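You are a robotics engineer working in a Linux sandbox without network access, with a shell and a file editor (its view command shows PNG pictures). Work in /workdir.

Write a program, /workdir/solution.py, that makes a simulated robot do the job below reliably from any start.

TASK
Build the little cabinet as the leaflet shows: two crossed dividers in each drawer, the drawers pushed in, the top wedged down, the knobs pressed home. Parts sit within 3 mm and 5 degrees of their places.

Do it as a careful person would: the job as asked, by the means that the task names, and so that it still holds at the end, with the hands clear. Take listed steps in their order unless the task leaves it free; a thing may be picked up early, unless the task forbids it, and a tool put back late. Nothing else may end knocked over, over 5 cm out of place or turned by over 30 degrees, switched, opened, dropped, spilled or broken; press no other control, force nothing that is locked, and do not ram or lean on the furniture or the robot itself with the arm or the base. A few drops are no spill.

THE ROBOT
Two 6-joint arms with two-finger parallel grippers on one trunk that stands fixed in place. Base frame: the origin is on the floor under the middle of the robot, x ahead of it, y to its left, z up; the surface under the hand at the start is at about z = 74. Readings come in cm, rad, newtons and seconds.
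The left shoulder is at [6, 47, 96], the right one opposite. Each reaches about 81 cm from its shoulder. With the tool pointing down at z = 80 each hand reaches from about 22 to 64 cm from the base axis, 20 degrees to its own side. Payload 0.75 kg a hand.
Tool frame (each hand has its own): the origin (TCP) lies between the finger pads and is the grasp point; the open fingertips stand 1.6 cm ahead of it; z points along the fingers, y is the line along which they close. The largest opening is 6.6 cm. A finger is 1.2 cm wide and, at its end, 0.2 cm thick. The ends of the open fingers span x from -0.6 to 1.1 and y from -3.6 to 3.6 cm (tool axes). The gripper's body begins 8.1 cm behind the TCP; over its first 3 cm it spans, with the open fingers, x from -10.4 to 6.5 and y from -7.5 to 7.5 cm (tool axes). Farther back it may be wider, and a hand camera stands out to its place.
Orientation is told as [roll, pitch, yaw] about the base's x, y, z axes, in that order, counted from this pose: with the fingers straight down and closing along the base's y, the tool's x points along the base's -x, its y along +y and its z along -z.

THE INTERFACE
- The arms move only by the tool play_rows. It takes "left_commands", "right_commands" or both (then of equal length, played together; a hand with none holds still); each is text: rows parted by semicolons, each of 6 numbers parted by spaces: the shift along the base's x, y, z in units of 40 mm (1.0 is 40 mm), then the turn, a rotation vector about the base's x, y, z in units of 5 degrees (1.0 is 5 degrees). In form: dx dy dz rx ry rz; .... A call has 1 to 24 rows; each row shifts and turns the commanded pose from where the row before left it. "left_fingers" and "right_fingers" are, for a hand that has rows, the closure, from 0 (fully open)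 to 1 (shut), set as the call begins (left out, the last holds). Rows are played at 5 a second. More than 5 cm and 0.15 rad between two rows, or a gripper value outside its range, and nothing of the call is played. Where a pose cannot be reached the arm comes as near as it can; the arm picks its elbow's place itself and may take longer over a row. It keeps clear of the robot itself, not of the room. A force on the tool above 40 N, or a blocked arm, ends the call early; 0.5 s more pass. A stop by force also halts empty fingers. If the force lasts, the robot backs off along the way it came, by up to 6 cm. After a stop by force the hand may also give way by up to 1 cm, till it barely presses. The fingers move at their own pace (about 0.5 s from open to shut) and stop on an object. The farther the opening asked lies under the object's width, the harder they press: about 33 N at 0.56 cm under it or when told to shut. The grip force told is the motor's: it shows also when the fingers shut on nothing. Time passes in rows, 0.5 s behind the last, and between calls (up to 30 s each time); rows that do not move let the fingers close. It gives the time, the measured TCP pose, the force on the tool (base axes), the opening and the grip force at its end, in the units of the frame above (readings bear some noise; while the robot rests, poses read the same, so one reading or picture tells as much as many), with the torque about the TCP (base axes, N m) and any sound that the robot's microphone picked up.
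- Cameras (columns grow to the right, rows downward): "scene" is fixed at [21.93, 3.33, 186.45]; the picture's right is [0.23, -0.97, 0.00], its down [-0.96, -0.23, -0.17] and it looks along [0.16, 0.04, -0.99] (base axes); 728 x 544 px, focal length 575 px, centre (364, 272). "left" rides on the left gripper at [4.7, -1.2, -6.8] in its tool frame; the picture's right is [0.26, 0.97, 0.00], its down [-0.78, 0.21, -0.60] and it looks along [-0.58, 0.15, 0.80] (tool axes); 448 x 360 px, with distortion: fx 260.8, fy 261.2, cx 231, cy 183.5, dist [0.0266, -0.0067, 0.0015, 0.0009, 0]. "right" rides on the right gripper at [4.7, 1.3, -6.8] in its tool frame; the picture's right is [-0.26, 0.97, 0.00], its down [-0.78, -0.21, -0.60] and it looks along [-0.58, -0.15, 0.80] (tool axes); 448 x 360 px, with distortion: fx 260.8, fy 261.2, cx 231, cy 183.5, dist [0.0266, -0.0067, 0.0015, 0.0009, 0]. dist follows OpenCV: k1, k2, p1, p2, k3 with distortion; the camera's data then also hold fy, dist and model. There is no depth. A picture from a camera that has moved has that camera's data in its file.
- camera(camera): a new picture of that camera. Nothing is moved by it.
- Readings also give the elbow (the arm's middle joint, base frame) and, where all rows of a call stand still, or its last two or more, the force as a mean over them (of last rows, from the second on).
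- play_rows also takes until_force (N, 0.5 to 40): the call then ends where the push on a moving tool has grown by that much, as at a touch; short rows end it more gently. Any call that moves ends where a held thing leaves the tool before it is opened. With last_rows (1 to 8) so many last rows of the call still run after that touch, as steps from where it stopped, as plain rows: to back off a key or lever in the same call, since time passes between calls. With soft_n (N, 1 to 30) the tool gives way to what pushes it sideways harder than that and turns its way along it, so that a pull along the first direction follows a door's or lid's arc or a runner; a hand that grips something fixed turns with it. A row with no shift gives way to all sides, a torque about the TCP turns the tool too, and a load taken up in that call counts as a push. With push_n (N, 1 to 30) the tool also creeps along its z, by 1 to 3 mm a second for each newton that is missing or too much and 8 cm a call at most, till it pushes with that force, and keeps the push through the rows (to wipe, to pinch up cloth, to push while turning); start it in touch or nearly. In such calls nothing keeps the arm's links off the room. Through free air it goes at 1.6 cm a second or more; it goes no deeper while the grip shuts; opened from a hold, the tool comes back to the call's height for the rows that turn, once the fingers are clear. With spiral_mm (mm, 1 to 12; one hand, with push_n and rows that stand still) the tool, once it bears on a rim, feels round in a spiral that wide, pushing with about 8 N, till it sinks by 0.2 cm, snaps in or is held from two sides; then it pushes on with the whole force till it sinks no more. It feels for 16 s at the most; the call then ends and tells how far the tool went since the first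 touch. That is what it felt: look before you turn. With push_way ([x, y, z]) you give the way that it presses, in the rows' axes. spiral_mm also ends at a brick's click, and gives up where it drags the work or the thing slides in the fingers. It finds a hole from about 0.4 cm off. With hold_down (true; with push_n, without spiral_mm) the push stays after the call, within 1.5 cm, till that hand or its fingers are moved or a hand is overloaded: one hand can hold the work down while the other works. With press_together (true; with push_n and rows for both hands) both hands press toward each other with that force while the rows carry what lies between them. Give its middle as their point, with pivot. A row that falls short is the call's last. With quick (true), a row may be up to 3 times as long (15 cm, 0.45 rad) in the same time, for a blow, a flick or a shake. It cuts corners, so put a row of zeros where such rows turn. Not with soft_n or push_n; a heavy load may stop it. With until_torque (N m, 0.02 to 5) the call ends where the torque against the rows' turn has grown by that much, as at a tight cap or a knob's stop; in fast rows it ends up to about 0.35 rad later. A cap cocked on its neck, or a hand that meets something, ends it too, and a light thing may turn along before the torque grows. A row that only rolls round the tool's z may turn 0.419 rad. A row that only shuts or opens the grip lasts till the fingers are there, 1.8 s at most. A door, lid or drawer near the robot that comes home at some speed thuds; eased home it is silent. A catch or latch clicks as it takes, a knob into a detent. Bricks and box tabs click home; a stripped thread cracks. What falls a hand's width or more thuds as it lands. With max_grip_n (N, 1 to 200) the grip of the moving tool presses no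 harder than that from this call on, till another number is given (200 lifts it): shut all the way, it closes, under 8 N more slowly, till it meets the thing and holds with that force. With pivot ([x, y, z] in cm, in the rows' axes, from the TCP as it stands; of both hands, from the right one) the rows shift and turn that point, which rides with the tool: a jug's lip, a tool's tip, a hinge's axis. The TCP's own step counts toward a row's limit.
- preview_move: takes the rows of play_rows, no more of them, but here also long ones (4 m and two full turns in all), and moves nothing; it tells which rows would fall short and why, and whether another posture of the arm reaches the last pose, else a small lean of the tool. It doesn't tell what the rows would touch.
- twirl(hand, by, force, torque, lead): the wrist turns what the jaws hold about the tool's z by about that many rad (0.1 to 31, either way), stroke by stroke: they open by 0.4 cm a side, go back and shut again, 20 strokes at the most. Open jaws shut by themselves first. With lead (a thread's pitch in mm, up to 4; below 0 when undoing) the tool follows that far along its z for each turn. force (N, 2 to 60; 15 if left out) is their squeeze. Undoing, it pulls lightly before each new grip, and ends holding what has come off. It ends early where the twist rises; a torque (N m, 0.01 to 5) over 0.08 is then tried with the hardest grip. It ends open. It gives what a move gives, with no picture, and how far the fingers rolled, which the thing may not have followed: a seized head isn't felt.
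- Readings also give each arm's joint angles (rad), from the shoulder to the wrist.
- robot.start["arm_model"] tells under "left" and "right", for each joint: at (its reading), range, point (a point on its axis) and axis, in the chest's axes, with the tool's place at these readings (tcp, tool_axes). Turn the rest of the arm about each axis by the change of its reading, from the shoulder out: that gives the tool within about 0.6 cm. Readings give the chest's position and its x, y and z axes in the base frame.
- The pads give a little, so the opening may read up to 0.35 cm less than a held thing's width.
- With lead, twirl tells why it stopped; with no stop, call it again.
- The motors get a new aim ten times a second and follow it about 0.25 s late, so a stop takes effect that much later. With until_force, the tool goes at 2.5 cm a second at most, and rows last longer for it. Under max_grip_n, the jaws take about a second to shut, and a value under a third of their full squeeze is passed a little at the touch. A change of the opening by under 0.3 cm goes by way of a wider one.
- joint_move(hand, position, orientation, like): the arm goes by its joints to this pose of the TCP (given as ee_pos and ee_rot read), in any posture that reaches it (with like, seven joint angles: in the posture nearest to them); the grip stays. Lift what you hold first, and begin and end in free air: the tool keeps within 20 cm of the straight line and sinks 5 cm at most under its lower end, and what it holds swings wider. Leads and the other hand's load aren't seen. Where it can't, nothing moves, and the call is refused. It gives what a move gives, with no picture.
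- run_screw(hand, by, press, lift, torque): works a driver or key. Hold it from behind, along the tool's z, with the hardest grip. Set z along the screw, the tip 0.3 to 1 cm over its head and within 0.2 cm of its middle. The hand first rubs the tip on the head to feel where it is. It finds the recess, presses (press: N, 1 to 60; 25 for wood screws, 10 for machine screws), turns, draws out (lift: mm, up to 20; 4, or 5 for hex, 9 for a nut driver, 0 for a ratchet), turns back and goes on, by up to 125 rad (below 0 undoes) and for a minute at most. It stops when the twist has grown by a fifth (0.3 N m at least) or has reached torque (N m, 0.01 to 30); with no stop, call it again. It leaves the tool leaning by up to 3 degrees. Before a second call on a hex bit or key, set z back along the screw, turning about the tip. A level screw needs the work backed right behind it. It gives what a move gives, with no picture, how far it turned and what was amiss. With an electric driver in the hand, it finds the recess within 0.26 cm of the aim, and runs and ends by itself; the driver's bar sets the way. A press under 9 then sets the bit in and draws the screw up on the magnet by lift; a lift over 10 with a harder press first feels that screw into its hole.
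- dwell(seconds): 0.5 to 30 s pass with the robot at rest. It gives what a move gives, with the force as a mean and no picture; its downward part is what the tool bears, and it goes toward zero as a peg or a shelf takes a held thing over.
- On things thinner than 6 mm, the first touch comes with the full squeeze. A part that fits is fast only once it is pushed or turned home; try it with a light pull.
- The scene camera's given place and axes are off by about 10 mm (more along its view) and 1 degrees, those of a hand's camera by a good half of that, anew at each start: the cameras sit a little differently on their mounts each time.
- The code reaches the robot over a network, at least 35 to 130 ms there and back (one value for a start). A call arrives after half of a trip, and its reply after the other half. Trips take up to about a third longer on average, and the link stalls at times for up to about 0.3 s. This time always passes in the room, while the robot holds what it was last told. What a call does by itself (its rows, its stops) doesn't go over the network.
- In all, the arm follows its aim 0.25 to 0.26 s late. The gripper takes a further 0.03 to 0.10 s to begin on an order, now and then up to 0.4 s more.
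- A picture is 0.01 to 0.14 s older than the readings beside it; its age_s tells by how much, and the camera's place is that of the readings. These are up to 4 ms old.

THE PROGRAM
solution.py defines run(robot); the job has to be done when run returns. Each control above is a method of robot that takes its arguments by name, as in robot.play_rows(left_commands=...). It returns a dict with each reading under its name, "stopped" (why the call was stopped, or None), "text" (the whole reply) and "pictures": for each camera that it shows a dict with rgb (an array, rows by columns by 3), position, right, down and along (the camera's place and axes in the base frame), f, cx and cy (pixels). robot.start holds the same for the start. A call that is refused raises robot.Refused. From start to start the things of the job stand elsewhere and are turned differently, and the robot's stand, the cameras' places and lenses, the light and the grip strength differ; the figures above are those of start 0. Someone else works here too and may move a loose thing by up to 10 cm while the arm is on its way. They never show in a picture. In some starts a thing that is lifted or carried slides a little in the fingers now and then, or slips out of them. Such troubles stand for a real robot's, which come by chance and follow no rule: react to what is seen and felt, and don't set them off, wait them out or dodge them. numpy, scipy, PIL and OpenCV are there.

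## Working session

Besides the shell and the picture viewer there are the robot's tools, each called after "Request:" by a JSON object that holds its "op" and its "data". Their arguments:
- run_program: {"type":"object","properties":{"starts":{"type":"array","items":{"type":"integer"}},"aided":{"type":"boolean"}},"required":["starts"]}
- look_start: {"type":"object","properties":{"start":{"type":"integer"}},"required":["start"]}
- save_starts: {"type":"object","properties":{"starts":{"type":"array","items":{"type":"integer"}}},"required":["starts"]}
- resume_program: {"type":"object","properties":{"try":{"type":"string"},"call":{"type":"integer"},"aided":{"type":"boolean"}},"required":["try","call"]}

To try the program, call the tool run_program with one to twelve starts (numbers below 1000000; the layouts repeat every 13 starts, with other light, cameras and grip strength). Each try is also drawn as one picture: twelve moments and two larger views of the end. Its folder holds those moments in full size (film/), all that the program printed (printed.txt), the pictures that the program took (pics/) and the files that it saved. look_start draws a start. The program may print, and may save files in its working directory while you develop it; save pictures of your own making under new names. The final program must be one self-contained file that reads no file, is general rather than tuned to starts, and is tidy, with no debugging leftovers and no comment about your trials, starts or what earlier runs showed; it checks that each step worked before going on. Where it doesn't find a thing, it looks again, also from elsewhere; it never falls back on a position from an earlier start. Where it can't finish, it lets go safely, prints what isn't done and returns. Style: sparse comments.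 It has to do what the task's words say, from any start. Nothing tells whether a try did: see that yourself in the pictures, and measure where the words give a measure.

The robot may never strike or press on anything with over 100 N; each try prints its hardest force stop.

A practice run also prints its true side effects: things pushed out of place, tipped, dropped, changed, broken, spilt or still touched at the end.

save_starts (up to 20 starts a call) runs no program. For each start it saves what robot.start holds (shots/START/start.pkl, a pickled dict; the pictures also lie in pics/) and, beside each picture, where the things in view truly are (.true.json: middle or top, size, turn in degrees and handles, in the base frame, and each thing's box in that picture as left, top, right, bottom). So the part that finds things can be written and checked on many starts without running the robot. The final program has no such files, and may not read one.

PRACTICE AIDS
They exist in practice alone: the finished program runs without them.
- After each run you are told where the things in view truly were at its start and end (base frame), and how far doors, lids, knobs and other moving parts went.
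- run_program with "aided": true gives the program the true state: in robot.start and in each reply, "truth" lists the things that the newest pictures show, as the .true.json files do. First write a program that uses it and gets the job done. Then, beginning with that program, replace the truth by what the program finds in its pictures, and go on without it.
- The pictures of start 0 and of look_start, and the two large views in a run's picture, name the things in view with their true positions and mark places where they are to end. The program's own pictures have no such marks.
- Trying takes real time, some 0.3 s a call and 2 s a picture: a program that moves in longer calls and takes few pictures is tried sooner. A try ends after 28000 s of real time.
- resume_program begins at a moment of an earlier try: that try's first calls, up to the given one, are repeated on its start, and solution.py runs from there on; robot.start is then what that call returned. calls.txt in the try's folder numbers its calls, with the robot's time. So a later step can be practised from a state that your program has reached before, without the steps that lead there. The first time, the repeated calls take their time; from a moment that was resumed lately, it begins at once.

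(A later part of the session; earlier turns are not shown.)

```bash
cd /workdir && cat src/e_vision.py src/f_find.py
```

```text
DIRECTIONS = 12


def spread(shift, turn):
    """Covariance of a pose from the deviations of its shift and turn, in its own axes."""
    return np.diag(np.concatenate([np.broadcast_to(shift, 3), np.broadcast_to(turn, 3)]) ** 2 + 1e-8)


def spread_about(T, shift, turn):
    """The same, with the deviations told at the pose T within the frame."""
    carry = np.kron(np.eye(2), T[:3, :3])
    carry[:3, 3:] = skew(T[:3, 3]) @ T[:3, :3]
    return carry @ spread(shift, turn) @ carry.T


class Frame:
    """A pose that rides on its parent, with the shape that stands there, if any."""

    def __init__(self, local, parent=None, shape=None, name=""):
        self.local, self.parent, self.shape, self.name = local, parent, shape, name

    @property
    def T(self):
        return self.local if self.parent is None else self.parent.T @ self.local

    @property
    def place(self):
        return self.T[:3, 3]

    def put(self, T, parent=None):
        self.local, self.parent = T if parent is None else inv(parent.T) @ T, parent

    @property
    def root(self):
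        return self if self.parent is None else self.parent.root

    def rides_on(self, other):
        return self is other or (self.parent is not None and self.parent.rides_on(other))

    def nudge(self, twist):
        self.local = self.local @ pose(twist[:3], rot(twist[3:]))

    def twist_to(self, local):
        step = inv(self.local) @ local
        return np.concatenate([step[:3, 3], rotvec(step[:3, :3])])


def given_pose(picture):
    u, _, v = np.linalg.svd(np.array([picture["right"], picture["down"], picture["along"]], float).T)
    return pose(picture["position"], u @ v)


def edge_maps(image):
    """For each direction, how much of an edge runs that way through each pixel."""
    gx, gy = (cv2.Sobel(image, cv2.CV_32F, *order) / 8 for order in ((1, 0), (0, 1)))
    xx, xy, yy = (cv2.GaussianBlur(cv2.transform(a * b, np.ones((1, 3))), (0, 0), 0.8)
                  for a, b in ((gx, gx), (gx, gy), (gy, gy)))
    maps = []
    for k in range(DIRECTIONS):
        c, s = math.cos(k * math.pi / DIRECTIONS), math.sin(k * math.pi / DIRECTIONS)
        across = np.maximum(xx * (s * s) - xy * (2 * s * c) + yy * (c * c), 0)
        edge = np.maximum(np.sqrt(across) - 1.5 * np.sqrt(np.maximum(xx + yy - across, 0)), 0) ** 2
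        maps.append((255 * edge / (edge + 36)).astype(np.uint8))
    return maps


def widened(maps, blur):
    kernel = np.ones((2 * blur - 1,) * 2, np.uint8)
    return np.array([cv2.GaussianBlur(cv2.dilate(m, kernel), (0, 0), 0.6 * blur) for m in maps])


def direction_index(rise, run):
    return np.round(np.arctan2(rise, run) * DIRECTIONS / math.pi).astype(int) % DIRECTIONS


class View:
    """A picture, the frame of its camera, and the robot's own parts that stand in the way."""

    def __init__(self, picture, frame, blockers=()):
        self.frame, self.blockers = frame, list(blockers)
        self.rgb = np.asarray(picture["rgb"])
        self.focal = vec(picture["f"], picture.get("fy") or picture["f"])
        self.centre = vec(picture["cx"], picture["cy"])
        self.dist = np.zeros(5) if picture.get("dist") is None else np.array(picture["dist"], float)
        self.size = vec(*self.rgb.shape[1::-1])
        self.image = cv2.GaussianBlur(self.rgb.astype(np.float32), (0, 0), 0.7)
        self.image *= 110 / max(50.0, float(np.percentile(self.image, 65)))
        self._maps = {}

    def lens(self, points):
        depth = np.maximum(points[..., 2], 0.1)
        x, y = points[..., 0] / depth, points[..., 1] / depth
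        k1, k2, p1, p2, k3 = self.dist
        r2 = np.minimum(x * x + y * y, 2.0)
        gain = 1 + r2 * (k1 + r2 * (k2 + r2 * k3))
        return np.stack([x * gain + 2 * p1 * x * y + p2 * (r2 + 2 * x * x),
                         y * gain + p1 * (r2 + 2 * y * y) + 2 * p2 * x * y], -1) * self.focal + self.centre

    def project(self, points):
        return self.lens(apply(inv(self.frame.T), points))

    def rays(self, pixels):
        K = np.array([[self.focal[0], 0, self.centre[0]], [0, self.focal[1], self.centre[1]], [0, 0, 1]])
        plain = cv2.undistortPoints(np.asarray(pixels, float).reshape(-1, 1, 2), K, self.dist).reshape(-1, 2)
        return np.column_stack([plain, np.ones(len(plain))]) @ self.frame.T[:3, :3].T

    def on_level(self, pixels, z):
        eye, rays = self.frame.place, self.rays(pixels)
        return eye + rays * ((z - eye[2]) / np.minimum(rays[:, 2], -1e-3))[:, None]

    def sees(self, points, things, margin=0.12):
        T = self.frame.T
        local = apply(inv(T), points)
        pixels = self.lens(local)
        seen = (local[:, 2] > 3.3) & np.all((pixels > 3) & (pixels < self.size - 4), 1)
        for group, grow in ((self.blockers, margin), (things, -0.006)):
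            for thing in group:
                if seen.any():
                    back = inv(thing.T)
                    seen[seen] = ~thing.shape.hides(apply(back, T[:3, 3]), apply(back, points[seen]), grow)
        return seen

    def maps(self, blur):
        if blur not in self._maps:
            if 0 not in self._maps:
                self._maps[0] = edge_maps(self.image)
            self._maps[blur] = widened(self._maps[0], blur)
        return self._maps[blur]

    def crossings(self, pixels, along, reach, keep=3):
        """Offsets and strengths of the strongest picture edges across each sample."""
        across = along[:, ::-1] * (-1, 1)
        steps = np.arange(-reach - 1, reach + 1.01, 0.5)
        profile = 0
        for k in (-1.5, 0, 1.5):
            grid = (pixels[:, None] + across[:, None] * steps[:, None] + along[:, None] * k).astype(np.float32)
            profile = profile + cv2.remap(self.image, grid[..., 0], grid[..., 1], cv2.INTER_LINEAR,
                                          borderMode=cv2.BORDER_REPLICATE) / 3
        slope = np.linalg.norm(profile[:, 2:] - profile[:, :-2], axis=2)
        before, here, after = slope[:, :-2], slope[:, 1:-1], slope[:, 2:]
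        peaks = np.where((here >= after) & (here > before), here, 0)
        offsets = steps[2:-2] + 0.25 * (before - after) / np.minimum(before - 2 * here + after, -1e-6)
        best = np.argsort(-peaks, 1)[:, :keep]
        strength = np.take_along_axis(peaks, best, 1)
        return np.where(strength > 0, np.take_along_axis(offsets, best, 1), 99), strength


class Outline:
    """Samples of the things' edges in one view, and how they move with the free frames."""

    def __init__(self, view, shown, things, free=(), step=5.0):
        self.view, self.shown = view, list(shown)
        T = view.frame.T
        points, ways, owner = [np.zeros((0, 3))], [np.zeros((0, 3))], [np.zeros(0, int)]
        for k, thing in enumerate(self.shown):
            M = thing.T
            p, w = thing.shape.samples(apply(inv(M), T[:3, 3]), step / view.focal[0])
            points.append(apply(M, p)), ways.append(w @ M[:3, :3].T), owner.append(np.full(len(p), k))
        points, ways, owner = np.concatenate(points), np.concatenate(ways), np.concatenate(owner)
        seen = view.sees(points, things)
        points, ways, self.owner = points[seen], ways[seen], owner[seen]
        self.points, self.pixels = points, view.project(points)
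        slopes = np.stack([view.project(points + 0.001 * axis) - self.pixels for axis in np.eye(3)], -1) / 0.001
        along = np.einsum("nij,nj->ni", slopes, ways)
        self.along = along / np.maximum(np.linalg.norm(along, axis=1, keepdims=True), 1e-9)
        self.motion = np.zeros((len(points), 2, 6 * len(free)))
        for k, frame in enumerate(free):
            sense = np.array([t.rides_on(frame) for t in self.shown], float)[self.owner] - view.frame.rides_on(frame)
            M = frame.T
            turning = np.cross(M[:3, :3].T, (points - M[:3, 3])[:, None]).transpose(0, 2, 1)
            self.motion[:, :, 6 * k:6 * k + 6] = sense[:, None, None] * np.concatenate(
                [slopes @ M[:3, :3], slopes @ turning], 2)
        self.across = np.einsum("ni,nij->nj", self.along[:, ::-1] * (-1, 1), self.motion)

    def merit(self, twists, blur):
        """Summed edge evidence for each of many twists."""
        maps = self.view.maps(blur)
        way = direction_index(self.along[:, 1], self.along[:, 0])
        u = (twists @ self.motion[:, 0].T + self.pixels[:, 0] + 0.5).astype(int).clip(0, maps.shape[2] - 1)
        v = (twists @ self.motion[:, 1].T + self.pixels[:, 1] + 0.5).astype(int).clip(0, maps.shape[1] - 1)
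        return maps[way, v, u].sum(1) / 255


class Fit:
    """Moves the free frames, within their joint prior, till the shown things' edges match the views."""

    def __init__(self, views, shown, things, free, prior, step=5.0):
        self.views, self.shown, self.things, self.step = views, list(shown), list(things), step
        self.free, self.prior = list(free), prior
        self.origin = self.state()
        self.weight = np.linalg.inv(self.prior)
        self.covariance, self.support, self.score = self.prior, {}, 0.0

    def outlines(self, step):
        found = [Outline(view, self.shown, self.things, self.free, step) for view in self.views]
        return [o for o in found if len(o.pixels)]

    def pull(self):
        return np.concatenate([frame.twist_to(local) for frame, local in zip(self.free, self.origin)])

    def state(self):
        return [frame.local for frame in self.free]

    def restore(self, state=None):
        for frame, local in zip(self.free, state or self.origin):
            frame.local = local

    def step_by(self, twist):
        for k, frame in enumerate(self.free):
            frame.nudge(twist[6 * k:6 * k + 6])

    def refine(self, reaches=(5, 3, 2)):
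        for reach in reaches:
            outlines = self.outlines(self.step)
            if not outlines:
                self.support, self.score = {}, 0.0
                return self
            found = [o.view.crossings(o.pixels, o.along, reach) for o in outlines]
            offsets, strength = (np.concatenate(part) for part in zip(*found))
            trust = np.clip((strength - 1.5) / 9, 0, 1) * (0.3 + 0.7 * strength / (strength[:, :1] + 1e-6))
            J = np.concatenate([o.across for o in outlines])
            pull, twist, rows = self.pull(), np.zeros(J.shape[1]), np.arange(len(J))
            for scale in np.geomspace(0.7 * reach, max(0.5, 0.2 * reach), 6):
                weights = trust / (1 + ((offsets - (J @ twist)[:, None]) / scale) ** 2) ** 2
                pick = weights.argmax(1)
                w = 0.5 * weights[rows, pick]
                H = J.T @ (J * w[:, None]) + self.weight
                twist = np.linalg.solve(H, J.T @ (w * offsets[rows, pick]) + self.weight @ pull)
            self.step_by(twist)
        self.covariance = np.linalg.inv(H)
        hit = (np.clip((strength - 1.5) / 5, 0, 1) * np.exp(-0.5 * ((offsets - (J @ twist)[:, None]) / 0.7) ** 2)).max(1)
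        owner = np.concatenate([o.owner for o in outlines])
        self.support = {t: (float(hit[owner == k].mean()), int(np.sum(owner == k)))
                        for k, t in enumerate(self.shown) if np.any(owner == k)}
        pull = self.pull()
        self.score = float(np.sum(hit - 0.25) - 0.5 * pull @ self.weight @ pull)
        return self

    def doubt(self):
        """By how many pixels the edges of the least certain thing may be off."""
        worst = 0.0
        for o in self.outlines(2 * self.step):
            variance = np.sum((o.across @ self.prior) * o.across, 1)
            worst = max(worst, np.max(np.bincount(o.owner, variance) / np.maximum(np.bincount(o.owner), 1)))
        return math.sqrt(worst)

    def guesses(self, count, tries):
        """Twists, drawn from the prior and bred, under which many edges match."""
        outlines = self.outlines(1.7 * self.step)
        if not outlines:
            return []
        J = np.concatenate([o.across for o in outlines])
        root = np.linalg.cholesky(self.prior)
        seen = J @ root
        doubt = math.sqrt(np.mean(np.sum(seen ** 2, 1)))
        gains, axes = np.linalg.eigh(seen.T @ seen / len(J))
        gains = np.sqrt(np.maximum(gains, 1e-12))
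        rng = np.random.default_rng(0)
        flock = rng.normal(size=(tries, len(root))) * (gains > 0.3) * 1.3
        for blur in [b for b in (6, 4) if b < doubt] + [2, 1]:
            for _ in range(2):
                merit = sum(o.merit(flock @ (root @ axes).T, blur) for o in outlines) - 0.3 * np.sum(flock ** 2, 1)
                leaders, order = [], np.argsort(-merit)
                while len(order) and len(leaders) < 24:
                    leaders.append(flock[order[0]])
                    order = order[np.linalg.norm((flock[order] - leaders[-1]) * gains, axis=1) > blur + 0.5]
                noise = np.minimum(0.5 * blur / gains, 0.5) * (gains > 0.3)
                flock = np.concatenate([leaders, np.repeat(leaders, 40, 0) + rng.normal(
                    size=(40 * len(leaders), len(root))) * noise])
        return [root @ axes @ leader for leader in leaders[:count]]

    def search(self, count=3, tries=2500):
        start, results = self.state(), []
        for twist in [np.zeros(len(self.prior))] + self.guesses(count, tries):
            self.restore(start)
            self.step_by(twist)
            self.refine((4, 2))
            results.append((self.score, self.state()))
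        self.restore(max(results, key=lambda result: result[0])[1])
        return self.refine((3, 2))

    def matches(self):
        """For each thing that shows well enough, the share of its edges that were found; for one on the table, together
        with all that it bears."""
        found = {}
        for thing in self.things:
            members = [entry for other, entry in self.support.items() if other is thing or other.root is thing]
            total = sum(count for _, count in members)
            if total >= (25 if thing.parent is None and thing.shape.radius > 5 else 8):
                found[thing] = sum(share * count for share, count in members) / total
        return found

    def overall(self, least=12):
        total = sum(count for _, count in self.support.values())
        return sum(share * count for share, count in self.support.values()) / total if total >= least else 0.0
CELL = 0.25
FIELD_X, FIELD_Y = np.arange(8, 92, CELL), np.arange(-68, 72, CELL)
FIELD = np.stack(np.meshgrid(FIELD_X, FIELD_Y, indexing="ij"), -1)
RIM = 44


def from_above(view, z):
    """The picture redrawn on the field's grid at one height, and where it has anything to show."""
    local = apply(inv(view.frame.T), np.dstack([FIELD, np.full(FIELD.shape[:2], z)]))
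    pixels = view.lens(local).astype(np.float32)
    shown = (local[..., 2] > 1) & np.all((pixels > 2) & (pixels < view.size - 3), -1)
    return cv2.remap(view.image, pixels[..., 0], pixels[..., 1], cv2.INTER_LINEAR,
                     borderMode=cv2.BORDER_REPLICATE), shown


def cells_of(points):
    return (np.asarray(points)[..., :2] - FIELD[0, 0]) / CELL


def paint(mask, points):
    hull = cv2.convexHull(np.round(cells_of(points)[:, ::-1].clip(-2000, 2000)).astype(np.int32))
    cv2.fillConvexPoly(mask, hull, 1)


def covered(view, things, z):
    """The cells at one height that the things hide from the view."""
    mask, eye = np.zeros(FIELD.shape[:2], np.uint8), view.frame.place
    for thing in things:
        for piece in thing.shape.pieces:
            rays = apply(thing.T, piece) - eye
            paint(mask, eye + rays * ((z - eye[2]) / np.minimum(rays[:, 2], -0.5))[:, None])
    return mask


def disc(radius):
    size = 2 * round(radius / CELL) + 1
    return cv2.getStructuringElement(cv2.MORPH_ELLIPSE, (size, size))


def peaks(score, count, apart):
    score = score.astype(np.float32)
    for _ in range(count):
        i, j = np.unravel_index(score.argmax(), score.shape)
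        yield i, j, float(score[i, j])
        cv2.circle(score, (int(j), int(i)), int(apart), -1e9, -1)


def level_edges(members, count=90):
    """Samples of the upper, level edges of an assembly, and their directions, by height."""
    ends = np.concatenate([apply(m.T, m.shape.ends[m.shape.convex & np.any(
        m.shape.normals @ m.T[2, :3] > 0.9, 1)]) for m in members])
    lengths = np.linalg.norm(ends[:, 1] - ends[:, 0], axis=1)
    marks = (np.arange(count) + 0.5) * lengths.sum() / count
    which = np.searchsorted(np.cumsum(lengths), marks)
    ways = (ends[:, 1] - ends[:, 0])[which] / lengths[which, None]
    points = ends[which, 1] - ways * (np.cumsum(lengths)[which] - marks)[:, None]
    levels = np.round(points[:, 2] * 2)
    return {points[levels == z, 2].mean(): (points[levels == z, :2], ways[levels == z, :2])
            for z in np.unique(levels) if np.sum(levels == z) > 5}


def flat_places(view, members, yaws, count, known=()):
    """Shifts and turns on the table under which an assembly, posed about the origin, matches the picture best."""
    rows, columns = (n - 2 * RIM for n in FIELD.shape[:2])
    sums = np.zeros((len(yaws), (rows + 1) // 2, (columns + 1) // 2), np.uint16)
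    for level, (points, ways) in level_edges(members).items():
        maps = widened(edge_maps(from_above(view, level)[0]), 2)
        maps[:, cv2.dilate(covered(view, list(known) + view.blockers, level), disc(0.5)) > 0] = 60
        for total, yaw in zip(sums, yaws):
            R = rot(EZ * yaw)[:2, :2]
            cells = np.round(points @ R.T / CELL).astype(int).clip(-RIM, RIM) + RIM
            for (i, j), k in zip(cells, direction_index(*(ways @ R.T).T)):
                total += maps[k, i:i + rows:2, j:j + columns:2]
    return [flat(*FIELD[RIM + 2 * i, RIM + 2 * j], 0, yaws[sums[:, i, j].argmax()])
            for i, j, _ in peaks(sums.max(0), count, 5)]


def unlike_table(image, free):
    """How much redder each cell is than the table, and how bright it is beside the table round it."""
    red, green = image[..., 0], image[..., 1]
    hue = cv2.GaussianBlur((red - green) / (red + green + 8), (0, 0), 0.6)
    middle = free & (np.abs(FIELD[..., 0] - 52) < 22) & (np.abs(FIELD[..., 1] - 5) < 48)
    off = hue - np.percentile(hue[middle if middle.sum() > 500 else free], 35)
    table = (free & (off < 0.03)).astype(np.float32)
    around = cv2.blur(green * table, (41, 41)) + 0.01 * np.median(green[table > 0])
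    return off, green * (cv2.blur(table, (41, 41)) + 0.01) / around


def largest(mask):
    count, labels, stats, _ = cv2.connectedComponentsWithStats(mask.astype(np.uint8))
    return labels == (1 + stats[1:, cv2.CC_STAT_AREA].argmax() if count > 1 else 1)


def table_and_leaflet(view, things):
    """The cells of the table that things can lie on, and a prism round the leaflet."""
    image, shown = from_above(view, TABLE)
    taken = cv2.dilate(covered(view, things, TABLE), disc(1)) > 0
    free = shown & ~taken & (cv2.dilate(covered(view, view.blockers, TABLE), disc(3)) == 0)
    off, _ = unlike_table(image, free)
    plain = cv2.morphologyEx((free & (off < 0.035)).astype(np.uint8), cv2.MORPH_OPEN, disc(0.75))
    table, leaflet = np.zeros_like(plain), np.zeros_like(plain)
    paint(table, FIELD[largest(cv2.morphologyEx(plain | taken, cv2.MORPH_CLOSE, disc(1.5)))])
    other = table & free & (plain == 0) & (FIELD[..., 0] > 58)
    outline = FIELD[largest(cv2.morphologyEx(other, cv2.MORPH_OPEN, disc(2.5)))]
    if len(outline) < 1500:
        return table > 0, None
    corners = cv2.approxPolyDP(cv2.convexHull(outline.astype(np.float32)), 1.2, True)[:, 0]
    paint(leaflet, corners)
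    return (table > 0) & (cv2.dilate(leaflet, disc(1.5)) == 0), Shape(
        pieces=[[(x + 0.25 * rise, y, TABLE + rise) for x, y in corners for rise in (0, 30)]])


def dark_spots(view, things, table):
    """Small dark parts on the table, the plainest first: the place of each, and its yaw if it is long."""
    level, half = TABLE + 1.3, 14
    image, shown = from_above(view, level)
    hidden = cv2.morphologyEx(cv2.dilate(covered(view, things, level), disc(0.25)), cv2.MORPH_CLOSE, disc(1))
    hidden |= cv2.dilate(covered(view, view.blockers, level), disc(2))
    free = shown & (cv2.erode(table.astype(np.uint8), disc(1)) > 0) & (hidden == 0)
    if free.sum() < 500:
        return []
    off, light = unlike_table(image, free)
    dark = np.pad(np.clip((off - 0.02) / 0.04, 0, 1) * np.clip((0.8 - light) / 0.2, 0, 1) * free, 3 * half)
    grid = np.mgrid[-half:half + 1, -half:half + 1] * CELL
    yaws, edges = [None], [np.hypot(*grid) - 1.05]
    for yaw in np.arange(12) * math.pi / 12:
        along, across = np.tensordot(rot(EZ * yaw)[:2, :2].T, grid, 1)
        yaws.append(yaw), edges.append(np.maximum(np.abs(along) - 2.2, np.abs(across) - 0.6))
    kernels = [((e < 0) / np.sum(e < 0) - 0.7 * (np.abs(e - 0.9) < 0.35) / np.sum(np.abs(e - 0.9) < 0.35))
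               .astype(np.float32) for e in edges]
    dark, spots = dark.astype(np.float32), []
    for i, j, _ in peaks(cv2.blur(dark, (5, 5)), 16, 6):
        window = dark[max(i - 2 * half, 0):i + 2 * half + 1, max(j - 2 * half, 0):j + 2 * half + 1]
        scores = np.array([cv2.matchTemplate(window, kernel, cv2.TM_CCORR) for kernel in kernels])
        k, di, dj = np.unravel_index(scores.argmax(), scores.shape)
        if scores.max() > 0.3:
            window[di:di + 2 * half + 1, dj:dj + 2 * half + 1] *= edges[k] > 0.45
            spots.append((scores.max(), FIELD[0, 0] + CELL * vec(i + di - 4 * half, j + dj - 4 * half), yaws[k]))
    return [(place, yaw) for _, place, yaw in sorted(spots, key=lambda spot: -spot[0])]
```

```bash
cd /workdir && cat src/g_arm.py src/h_bench.py
```

```text
MOUNTS = {"left": pose((4.75, -1.25, -6.845), rot((-0.5442, -0.4183, 1.2642))),
          "right": pose((4.75, 1.25, -6.845), rot((-0.4491, -0.5826, 1.7588)))}
OPEN = 6.6
FINGER_TIP = vec(0.35, 0, 1.47)
# How far a joint stays off its command: per N m of the arm's weight, per N m of a push, and by its friction (rad).
SAG, GIVE = vec(2.85, 2.85, 2.85, 8.2, 6.7, 12) / 1000, vec(12, 4.5, 5, 24, 12, 40) / 1000
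FRICTION, FRICTION_BY_LOAD = vec(5.5, 3.8, 7.2, 2.4, 1.5, 6) / 1000, vec(0, 1.2, 0, 1.9, 1.7, 0) / 1000
# Doubt about the joints' zeros, the shoulder's pose and the fingers' pose on the wrist.
ARM_DOUBT = np.diag(np.repeat([0.012, 0.04, 0.6, 0.006, 0.2, 0.008], 3) ** 2)
ARM_DRIFT = np.diag(np.repeat([0, 0.0004, 0.01, 0, 0.01, 0.0004], 3) ** 2)
READING_DOUBT = spread(0.02, 0.001)


class Arm:
    """Where an arm truly is, from its readings and the errors found in them so far."""

    def __init__(self, side):
        self.side = side
        self.zero, self.base, self.tip = np.zeros(6), np.eye(4), np.eye(4)
        self.tool = Frame(np.eye(4), None, PALM)
        self.camera = Frame(MOUNTS[side], self.tool)
        self.fingers = [Frame(np.eye(4), self.tool, FINGERS[sign]) for sign in (1, -1)]
        self.limbs = [Frame(np.eye(4), None, LIMB), Frame(np.eye(4), None, LIMB)]
        self.body = [self.tool] + self.fingers + self.limbs
        self.q, self.angles, self.gap, self.force, self.trail = np.zeros(6), None, OPEN, np.zeros(3), []
        self.aim, self.bias, self.adrift = np.eye(4), np.zeros(6), False
        self.held, self.plan, self.home, self.load = None, None, None, 0.0

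    def read(self, reply):
        self.q = inverse(self.side, pose(reply[self.side + "_ee_pos"], from_rpy(reply[self.side + "_ee_rot"])))
        self.angles, self.gap = list(reply[self.side + "_joint angles"]), reply[self.side + "_finger_gap"]
        self.force = vec(*reply[self.side + "_ft_force"])
        self.refresh()

    def read_picture(self, picture):
        self.q = inverse(self.side, given_pose(picture) @ inv(MOUNTS[self.side]))
        self.refresh()

    def refresh(self):
        T, points, axes = forward(self.side, self.q + self.zero)
        self.tool.local = self.base @ T @ self.tip
        for finger, sign in zip(self.fingers, (1, -1)):
            finger.local = pose((0, sign * self.gap / 2, 0))
        for limb, start, end in zip(self.limbs, points[1:3], points[2:4]):
            along = unit(end - start)
            limb.local = self.base @ pose(start, np.column_stack([np.cross(axes[1], along), axes[1], along]))

    def pose_at(self, q):
        return self.base @ forward(self.side, q + self.zero)[0] @ self.tip

    def joints(self, T):
        return inverse(self.side, inv(self.base) @ T @ inv(self.tip)) - self.zero

    def solve(self, T):
        """Joint readings that bring the tool to a pose; None if it is out of reach."""
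        q = self.joints(T)
        return q if np.all(q > JOINT_LOW) and np.all(q < JOINT_HIGH) else None

    def reach(self, *poses):
        """For arrays of poses that follow one another: the runs of joint readings, and the strain of each run."""
        qs = self.joints(np.stack(np.broadcast_arrays(*poses), -3))
        return qs, strain(qs)

    @contextlib.contextmanager
    def imagined(self, q):
        now, self.q = self.q, q
        self.refresh()
        try:
            yield
        finally:
            self.q = now
            self.refresh()

    def sensitivity(self):
        """How the tool's pose, in its own axes, changes with the arm's errors."""
        T = self.tool.local
        by_base = np.eye(6)
        by_base[:3, 3:] = -skew(T[:3, 3] - SHOULDER[self.side])
        moves = np.hstack([jacobian(self.side, self.q + self.zero), by_base])
        return np.hstack([np.kron(np.eye(2), T[:3, :3].T) @ moves, np.eye(6)])

    def nudge(self, change):
        self.zero = self.zero + change[:6]
        self.base = moved(np.eye(4), change[6:9], change[9:12], SHOULDER[self.side]) @ self.base
        self.tip = self.tip @ pose(change[12:15], rot(change[15:]))
        self.refresh()

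    def command(self, q, sense, force=(0, 0, 0)):
        """The aim under which the joints rest at q, each having come in the given sense, and press with a force."""
        T, points, axes = forward(self.side, q)
        torque, push = np.zeros(6), 0.01 * np.cross(axes, apply(T, FINGER_TIP) - points) @ force
        for mass, place, last in ((1.19, points[2], 1), (1.05, apply(T, (-1.2, 0, -10.2)), 5), (self.load, T[:3, 3], 5)):
            arms = place - points
            torque += 0.0981 * mass * (arms[:, 0] * axes[:, 1] - arms[:, 1] * axes[:, 0]) * (np.arange(6) <= last)
        return q + self.bias - SAG * torque + GIVE * push + sense * (FRICTION + FRICTION_BY_LOAD * np.abs(torque))

    def strength(self, q, way):
        """The force along a way beyond which the robot would take the arm for blocked."""
        give = self.command(q, 0, way) - self.command(q, 0)
        return min(0.112 / np.abs(give).max(), 7 / norm(jacobian(self.side, q)[:3] @ give))

    def cloud(self, qs, gap, cargo=()):
        """Points on the hand, the forearm and the cargo at each posture, and the radius that each stands for."""
        fingers = [FINGERS[sign].skin(0.7) + (0, sign * gap / 2, 0) for sign in (1, -1)]
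        groups = fingers + [apply(T, shape.skin(1.2)) for shape, T in cargo] + [PALM.skin(1.8)]
        local = np.concatenate(groups)
        radii = np.concatenate([np.zeros(len(local) - len(groups[-1])), np.full(len(groups[-1]), 0.4), np.full(9, 4.0)])
        cloud = []
        for q in qs:
            T, points, _ = forward(self.side, q + self.zero)
            cloud.append(np.concatenate([apply(self.base @ T @ self.tip, local), np.linspace(points[2], points[3], 9)]))
        return np.array(cloud), radii


class Belief:
    """One Kalman filter over the arms' errors, the scene camera and the poses of the things."""

    def __init__(self, arms):
        self.P, self.slots = np.zeros((0, 0)), {}
        self.owners = {arm.tool: arm for arm in arms}
        for arm in arms:
            self.reset(arm, ARM_DOUBT)

    def reset(self, key, covariance):
        if key not in self.slots:
            self.slots[key] = slice(len(self.P), len(self.P) + len(covariance))
            self.P = np.pad(self.P, (0, len(covariance)))
        s = self.slots[key]
        self.P[s], self.P[:, s] = 0, 0
        self.P[s, s] = covariance

    def loosen(self, key, covariance):
        self.P[self.slots[key], self.slots[key]] += covariance

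    def movers(self, frames):
        """The uncertain frames that these ride on."""
        found = []
        for frame in frames:
            while frame is not None:
                if frame not in found and (frame in self.slots or frame in self.owners):
                    found.append(frame)
                frame = frame.parent
        return found

    def prior(self, frames):
        A, noise = np.zeros((6 * len(frames), len(self.P))), 1e-9 * np.eye(6 * len(frames))
        for k, frame in enumerate(frames):
            rows = slice(6 * k, 6 * k + 6)
            if frame in self.owners:
                A[rows, self.slots[self.owners[frame]]] = self.owners[frame].sensitivity()
                noise[rows, rows] = READING_DOUBT
            else:
                A[rows, self.slots[frame]] = np.eye(6)
        return A, A @ self.P @ A.T + noise

    def absorb(self, fit):
        twist = np.concatenate([Frame(local).twist_to(frame.local) for frame, local in zip(fit.free, fit.origin)])
        fit.restore()
        A, prior = self.prior(fit.free)
        gain = np.linalg.solve(prior, A @ self.P).T
        change = gain @ twist
        self.P -= gain @ (prior - fit.covariance) @ gain.T
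        self.P = (self.P + self.P.T) / 2
        for key, s in self.slots.items():
            key.nudge(change[s])
PARKED = {"left": pose((27, 56, 107), TOOL_DOWN), "right": pose((28, -52, 107), TOOL_DOWN)}
FAR = 3.0


class Trouble(Exception):
    """A step did not work; the job looks again and tries anew."""


def least_gap(cloud, radii, things, floor=True):
    """For each set of points, its least distance from the things and the table, up to FAR."""
    gaps = np.minimum((cloud[..., 2] - radii).min(1) - TABLE, FAR) if floor else np.full(len(cloud), FAR)
    low, high = (cloud - radii[:, None]).min(1) - FAR, (cloud + radii[:, None]).max(1) + FAR
    for thing in things:
        T, shape = thing.T, thing.shape
        middle, half = apply(T, shape.middle), np.abs(T[:3, :3]) @ (shape.high - shape.middle)
        sets = np.nonzero(np.all((low < middle + half) & (high > middle - half), 1))[0]
        if len(sets):
            local = apply(inv(T), cloud[sets])
            beyond = np.abs(local - shape.middle) - (shape.high - shape.middle)
            apart = np.maximum(np.maximum(beyond[..., 0], beyond[..., 1]), beyond[..., 2])
            near = apart - radii < gaps[sets, None]
            if near.any():
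                apart[near] = np.maximum(apart[near], shape.distance(local[near]))
            gaps[sets] = np.minimum(gaps[sets], (apart - radii).min(1))
    return gaps


def shortest_path(ends, batches, cost, passable):
    """Nodes that lead from one end to the other, with more batches of them taken as needed; None if none do."""
    nodes, known = list(ends), {}
    for batch in batches:
        nodes += batch
        costs = np.array([[cost(a, b) for b in nodes] for a in nodes])
        for _ in range(100):
            for (i, j), free in known.items():
                if not free:
                    costs[i, j] = costs[j, i] = 0
            before = dijkstra(costs, indices=1, return_predecessors=True)[1]
            if before[0] < 0:
                break
            path = [0]
            while path[-1] != 1:
                path.append(before[path[-1]])
            for i, j in zip(path, path[1:]):
                if (i, j) not in known:
                    known[i, j] = passable(nodes[i], nodes[j])
                if not known[i, j]:
                    break
            else:
                return [nodes[i] for i in path]
    return None


def rows_between(a, b):
    """About how many rows a straight run of the joints takes."""
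    d = b - a
    return max(math.hypot(55 * d[0], 45 * d[1] + 25 * d[2], 22 * d[2], 12 * d[3], 15 * d[4]) / 4.5,
               math.hypot(abs(d[0]) * 0.5 + abs(d[5]) + 0.7 * abs(d[3]), d[1] + d[2] + d[4]) / 0.15)


def eased(count):
    share = np.arange(1, count + 1) / count
    return 0.2 * share + 0.8 * share ** 2 * (3 - 2 * share)


def lying(T, shift, turn, rise=0.0, tilt=0.0):
    """Covariance, in a thing's own axes, of shifts and turns on the table."""
    return spread_about(pose(R=T[:3, :3].T), (shift, shift, rise), (tilt, tilt, turn))


class Bench:
    """The robot, what it believes about the table, and the means to look and to move."""

    def __init__(self, robot):
        self.robot = robot
        self.left, self.right = self.arms = [Arm("left"), Arm("right")]
        self.belief = Belief(self.arms)
        self.things, self.spots, self.fixtures, self.table = [], [], [Frame(np.eye(4), None, STAND)], None
        self.scene_camera = Frame(given_pose(robot.start["pictures"]["scene"]))
        self.belief.reset(self.scene_camera, spread((0.8, 0.8, 1.3), 0.015))
        self.rng, self.snaps, self.fast = np.random.default_rng(0), 0, set()
        self.take(robot.start)

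    def take(self, reply):
        for arm in self.arms:
            arm.read(reply)
        self.snaps += "snap" in reply["text"]
        return reply

    def other(self, arm):
        return self.right if arm is self.left else self.left

    def add(self, thing, covariance):
        self.things.append(thing)
        self.belief.reset(thing, covariance)

    # Looking

    def view(self, arm=None):
        name = "scene" if arm is None else arm.side
        picture = self.robot.camera(camera=name)["pictures"][name]
        if arm is None:
            return View(picture, self.scene_camera, self.left.body + self.right.body)
        arm.read_picture(picture)
        self.belief.loosen(arm, ARM_DRIFT)
        return View(picture, arm.camera, arm.fingers + self.other(arm).body)

    def fit(self, views, skip=(), near=False):
        """The best match of all things in view, not yet believed."""
        shown = [thing for thing in self.things if not any(thing.rides_on(frame) for frame in skip)]
        counts = sum(np.bincount(Outline(view, shown, self.things, step=8).owner, minlength=len(shown))
                     for view in views)
        shown = [thing for thing, count in zip(shown, counts) if count > 3]
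        free = self.belief.movers([view.frame for view in views] + shown)
        fit = Fit(views, shown, self.things, free, self.belief.prior(free)[1])
        doubt = 0 if near else fit.doubt()
        if not shown:
            return fit
        if doubt > 6:
            return fit.search(6, 8000)
        return fit.search(2, 1500) if doubt > 1.8 else fit.refine((4, 3, 2))

    def learn(self, views, near=False):
        """Updates the belief from the views; tells how well each thing in them matched."""
        for thing in self.things:
            if thing.parent is None:
                self.belief.loosen(thing, lying(thing.T, 0.006, 0.0006))
        fit = self.fit(views, near=near)
        matches = fit.matches()
        poor = [thing for thing, share in matches.items() if share < (0.4 if thing.parent else 0.52)]
        if poor:
            fit.restore()
            fit = self.fit(views, poor, near)
        if fit.overall() > 0.5:
            self.belief.absorb(fit)
            return matches
        fit.restore()
        return dict.fromkeys(matches, 0.0)

    def look(self, *arms):
        self.views = [self.view(arm) for arm in arms]
        return self.learn(self.views)

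    # Keeping clear

    def cargo(self, arm):
        back = inv(arm.tool.T)
        return [(thing.shape, back @ thing.T) for thing in self.things if thing.rides_on(arm.tool)]

    def obstacles(self, skip=()):
        return [thing for thing in self.things + self.spots + self.fixtures
                if not any(thing.rides_on(frame) for frame in skip)]

    def clearance(self, arm, qs, gap=None, cargo=(), skip=(), alone=False):
        """The least distance of the arm from everything else, at each posture."""
        cloud, radii = arm.cloud(qs, arm.gap if gap is None else gap, cargo)
        gaps = least_gap(cloud, radii, self.obstacles([arm.tool, *skip]))
        return gaps if alone else np.minimum(gaps, least_gap(cloud, radii + 1.5, self.other(arm).body, False))

    def route(self, arm, goal, gap, margin=1.8, effort=7):
        """Postures that lead to the goal by straight runs of the joints; None if there is no way."""
        cargo, ends = self.cargo(arm), np.array([arm.q, goal])
        at_ends = np.minimum(self.clearance(arm, ends, gap, cargo) - 0.15, margin / 3)
        if at_ends[1] < -0.4:
            return None
        places = np.array([arm.pose_at(q)[:3, 3] for q in ends])
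        upright = arm.held is not None and arm.held.shape is DRAWER

        def free(qs):
            poses = np.array([arm.pose_at(q) for q in qs])
            away = np.linalg.norm(poses[:, None, :3, 3] - places, axis=2)
            clear = self.clearance(arm, qs, gap, cargo) > np.minimum((at_ends + margin * away / 8).min(1), margin)
            return clear & ((poses @ arm.held.local)[:, 2, 2] > 0.85) if upright else clear

        def passable(a, b):
            qs = np.linspace(a, b, 3 + int(rows_between(a, b) * 2.5))
            return all(free(qs[k::3]).all() for k in (1, 2, 0))

        def kept(qs):
            qs = [q for q in qs if q is not None and np.all(q > JOINT_LOW) and np.all(q < JOINT_HIGH)]
            return list(itertools.compress(qs, free(qs))) if qs else []

        def batches():
            yield []
            poses = [arm.pose_at(q) for q in ends]
            yield kept([arm.solve(moved(T, way)) for T in poses for way in (
                4 * EZ, 10 * EZ, 18 * EZ, vec(-3, 0, 4), vec(-4, 0, 16), -6 * T[:3, 2], -13 * T[:3, 2])]
                + [q - vec(0, lift, 0, 0, -lift * (q[4] < 1.6), 0) for q in ends for lift in (0.15, 0.35)])
            yield kept(arm.trail[-16:])
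            for count in (10, 20, 30, 40):
                mixed = ends[0] + (ends[1] - ends[0]) * self.rng.uniform(size=(2 * count, 6))
                yield kept([arm.solve(moved(T, way)) for T in poses for way in self.rng.normal(5 * EZ, 4, (count // 2, 3))]
                           + list(self.rng.normal(mixed - vec(0, 0.35, 0, 0, 0, 0), vec(0.35, 0.3, 0.3, 0.2, 0.3, 0.2))))
        return shortest_path(ends, itertools.islice(batches(), effort), lambda a, b: rows_between(a, b) + 2, passable)

    # Moving

    def place_joints(self, arm, T):
        """Sets the commanded pose anew, wherever it was."""
        self.take(self.robot.joint_move(hand=arm.side, position=T[:3, 3].tolist(), orientation=to_rpy(T[:3, :3]),
                                        like=arm.angles))
        arm.aim, arm.bias, arm.adrift = T, np.zeros(6), False

    def cast_off(self, *arms):
        """Notes that the robot has changed the arms' commanded poses to about where they are."""
        for arm in arms:
            arm.aim, arm.bias, arm.adrift = forward(arm.side, arm.q)[0], np.zeros(6), True

    def anchor(self):
        """In free air, makes the commanded poses known again."""
        for arm in self.arms:
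            if arm.adrift:
                self.place_joints(arm, forward(arm.side, arm.command(arm.q, 0))[0])

    def rows(self, arm, aims):
        rows = []
        for q in aims:
            T = forward(arm.side, q)[0]
            shift, turn = between(arm.aim, T)
            count = 1 + int(max(norm(shift) / 4.9, norm(turn) / 0.148))
            rows += [" ".join(f"{v / count:.6f}" for v in (*(shift / 4), *(turn / DEG / 5)))] * count
            arm.aim = T
        return rows

    def play(self, aims, gap=None):
        """Sends each of the arms through its commanded postures."""
        rows = {arm.side: self.rows(arm, qs) for arm, qs in aims.items()}
        count = max(map(len, rows.values()))
        fingers = {} if gap is None else {side + "_fingers": float(np.clip(1 - gap / OPEN, 0, 1)) for side in rows}
        for first in range(0, count, 24):
            commands = {side + "_commands": ";".join((own + ["0 0 0 0 0 0"] * (count - len(own)))[first:first + 24])
                        for side, own in rows.items()}
            reply = self.take(self.robot.play_rows(**commands, **fingers))
            if reply["stopped"]:
                self.cast_off(*self.arms)
                raise Trouble(f"a move was stopped: {reply['stopped']}")

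    def follow(self, arm, qs, gap=None, force=(0, 0, 0)):
        """Runs through the postures, one a row, making up for sag and friction."""
        at, aims = arm.q, []
        for q in qs:
            sense = np.clip((q - at) / 0.002, -1, 1)
            at = np.where(np.abs(sense) == 1, q, at)
            aims.append(arm.command(q, sense, force))
        self.play({arm: aims}, gap)

    def travel(self, arm, goal, gap=None, make_room=True):
        """Goes to a posture by a free way; the other arm makes room if it must."""
        if goal is None:
            raise Trouble(f"the {arm.side} arm cannot reach")
        path = self.route(arm, goal, gap, effort=2)
        if path is None and make_room:
            self.park(self.other(arm))
        path = path or self.route(arm, goal, gap, effort=5) or self.route(arm, goal, gap, 1.0)
        if path is None:
            raise Trouble(f"the {arm.side} arm finds no free way")
        self.run_along(arm, path, gap)

    def run_along(self, arm, path, gap=None):
        arm.trail += path[:-1]
        self.follow(arm, [a + (b - a) * share for a, b in zip(path, path[1:])
                          for share in eased(2 + int(1.3 * rows_between(a, b)))], gap)

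    def park(self, arm):
        """Takes the arm out of the way; tells whether it moved."""
        goal = arm.solve(PARKED[arm.side])
        path = rows_between(arm.q, goal) > 1 and (self.route(arm, goal, None) or self.route(arm, goal, None, 1.0))
        if path:
            self.run_along(arm, path)
        return bool(path)

    def line(self, arm, start, end, step):
        shift, turn = between(start, end)
        count = 1 + int(max(norm(shift), 15 * norm(turn)) / step)
        qs = [arm.joints(blend(start, end, (k + 1) / count)) for k in range(count)]
        if np.any(np.array(qs) < JOINT_LOW - 0.15) or np.any(np.array(qs) > JOINT_HIGH + 0.08):
            raise Trouble(f"the {arm.side} arm cannot reach")
        return qs

    def slide(self, arm, T, step=1.2, gap=None, force=(0, 0, 0)):
        """Moves the tool straight to a pose; the fingers go first."""
        self.follow(arm, [arm.q] * (0 if gap is None else 2) + self.line(arm, arm.tool.T, T, step), gap, force)

    def settle(self, arm, T, tolerance=0.1, point=FINGER_TIP, tries=3):
        """Corrects the tool in free air till a point on it is where it should be."""
        goal = arm.joints(T)
        for _ in range(tries):
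            if norm(apply(T, point) - apply(arm.tool.T, point)) < tolerance:
                break
            moving = np.abs(goal - arm.q) > 0.002
            self.follow(arm, [goal])
            arm.bias += 0.3 * np.clip(goal - arm.q, -0.01, 0.01) * moving

    def rest(self, arm, gap=None, rows=2):
        """Stays where the arm is, without pressing, while the fingers move."""
        self.follow(arm, [arm.q] * rows, gap)
```

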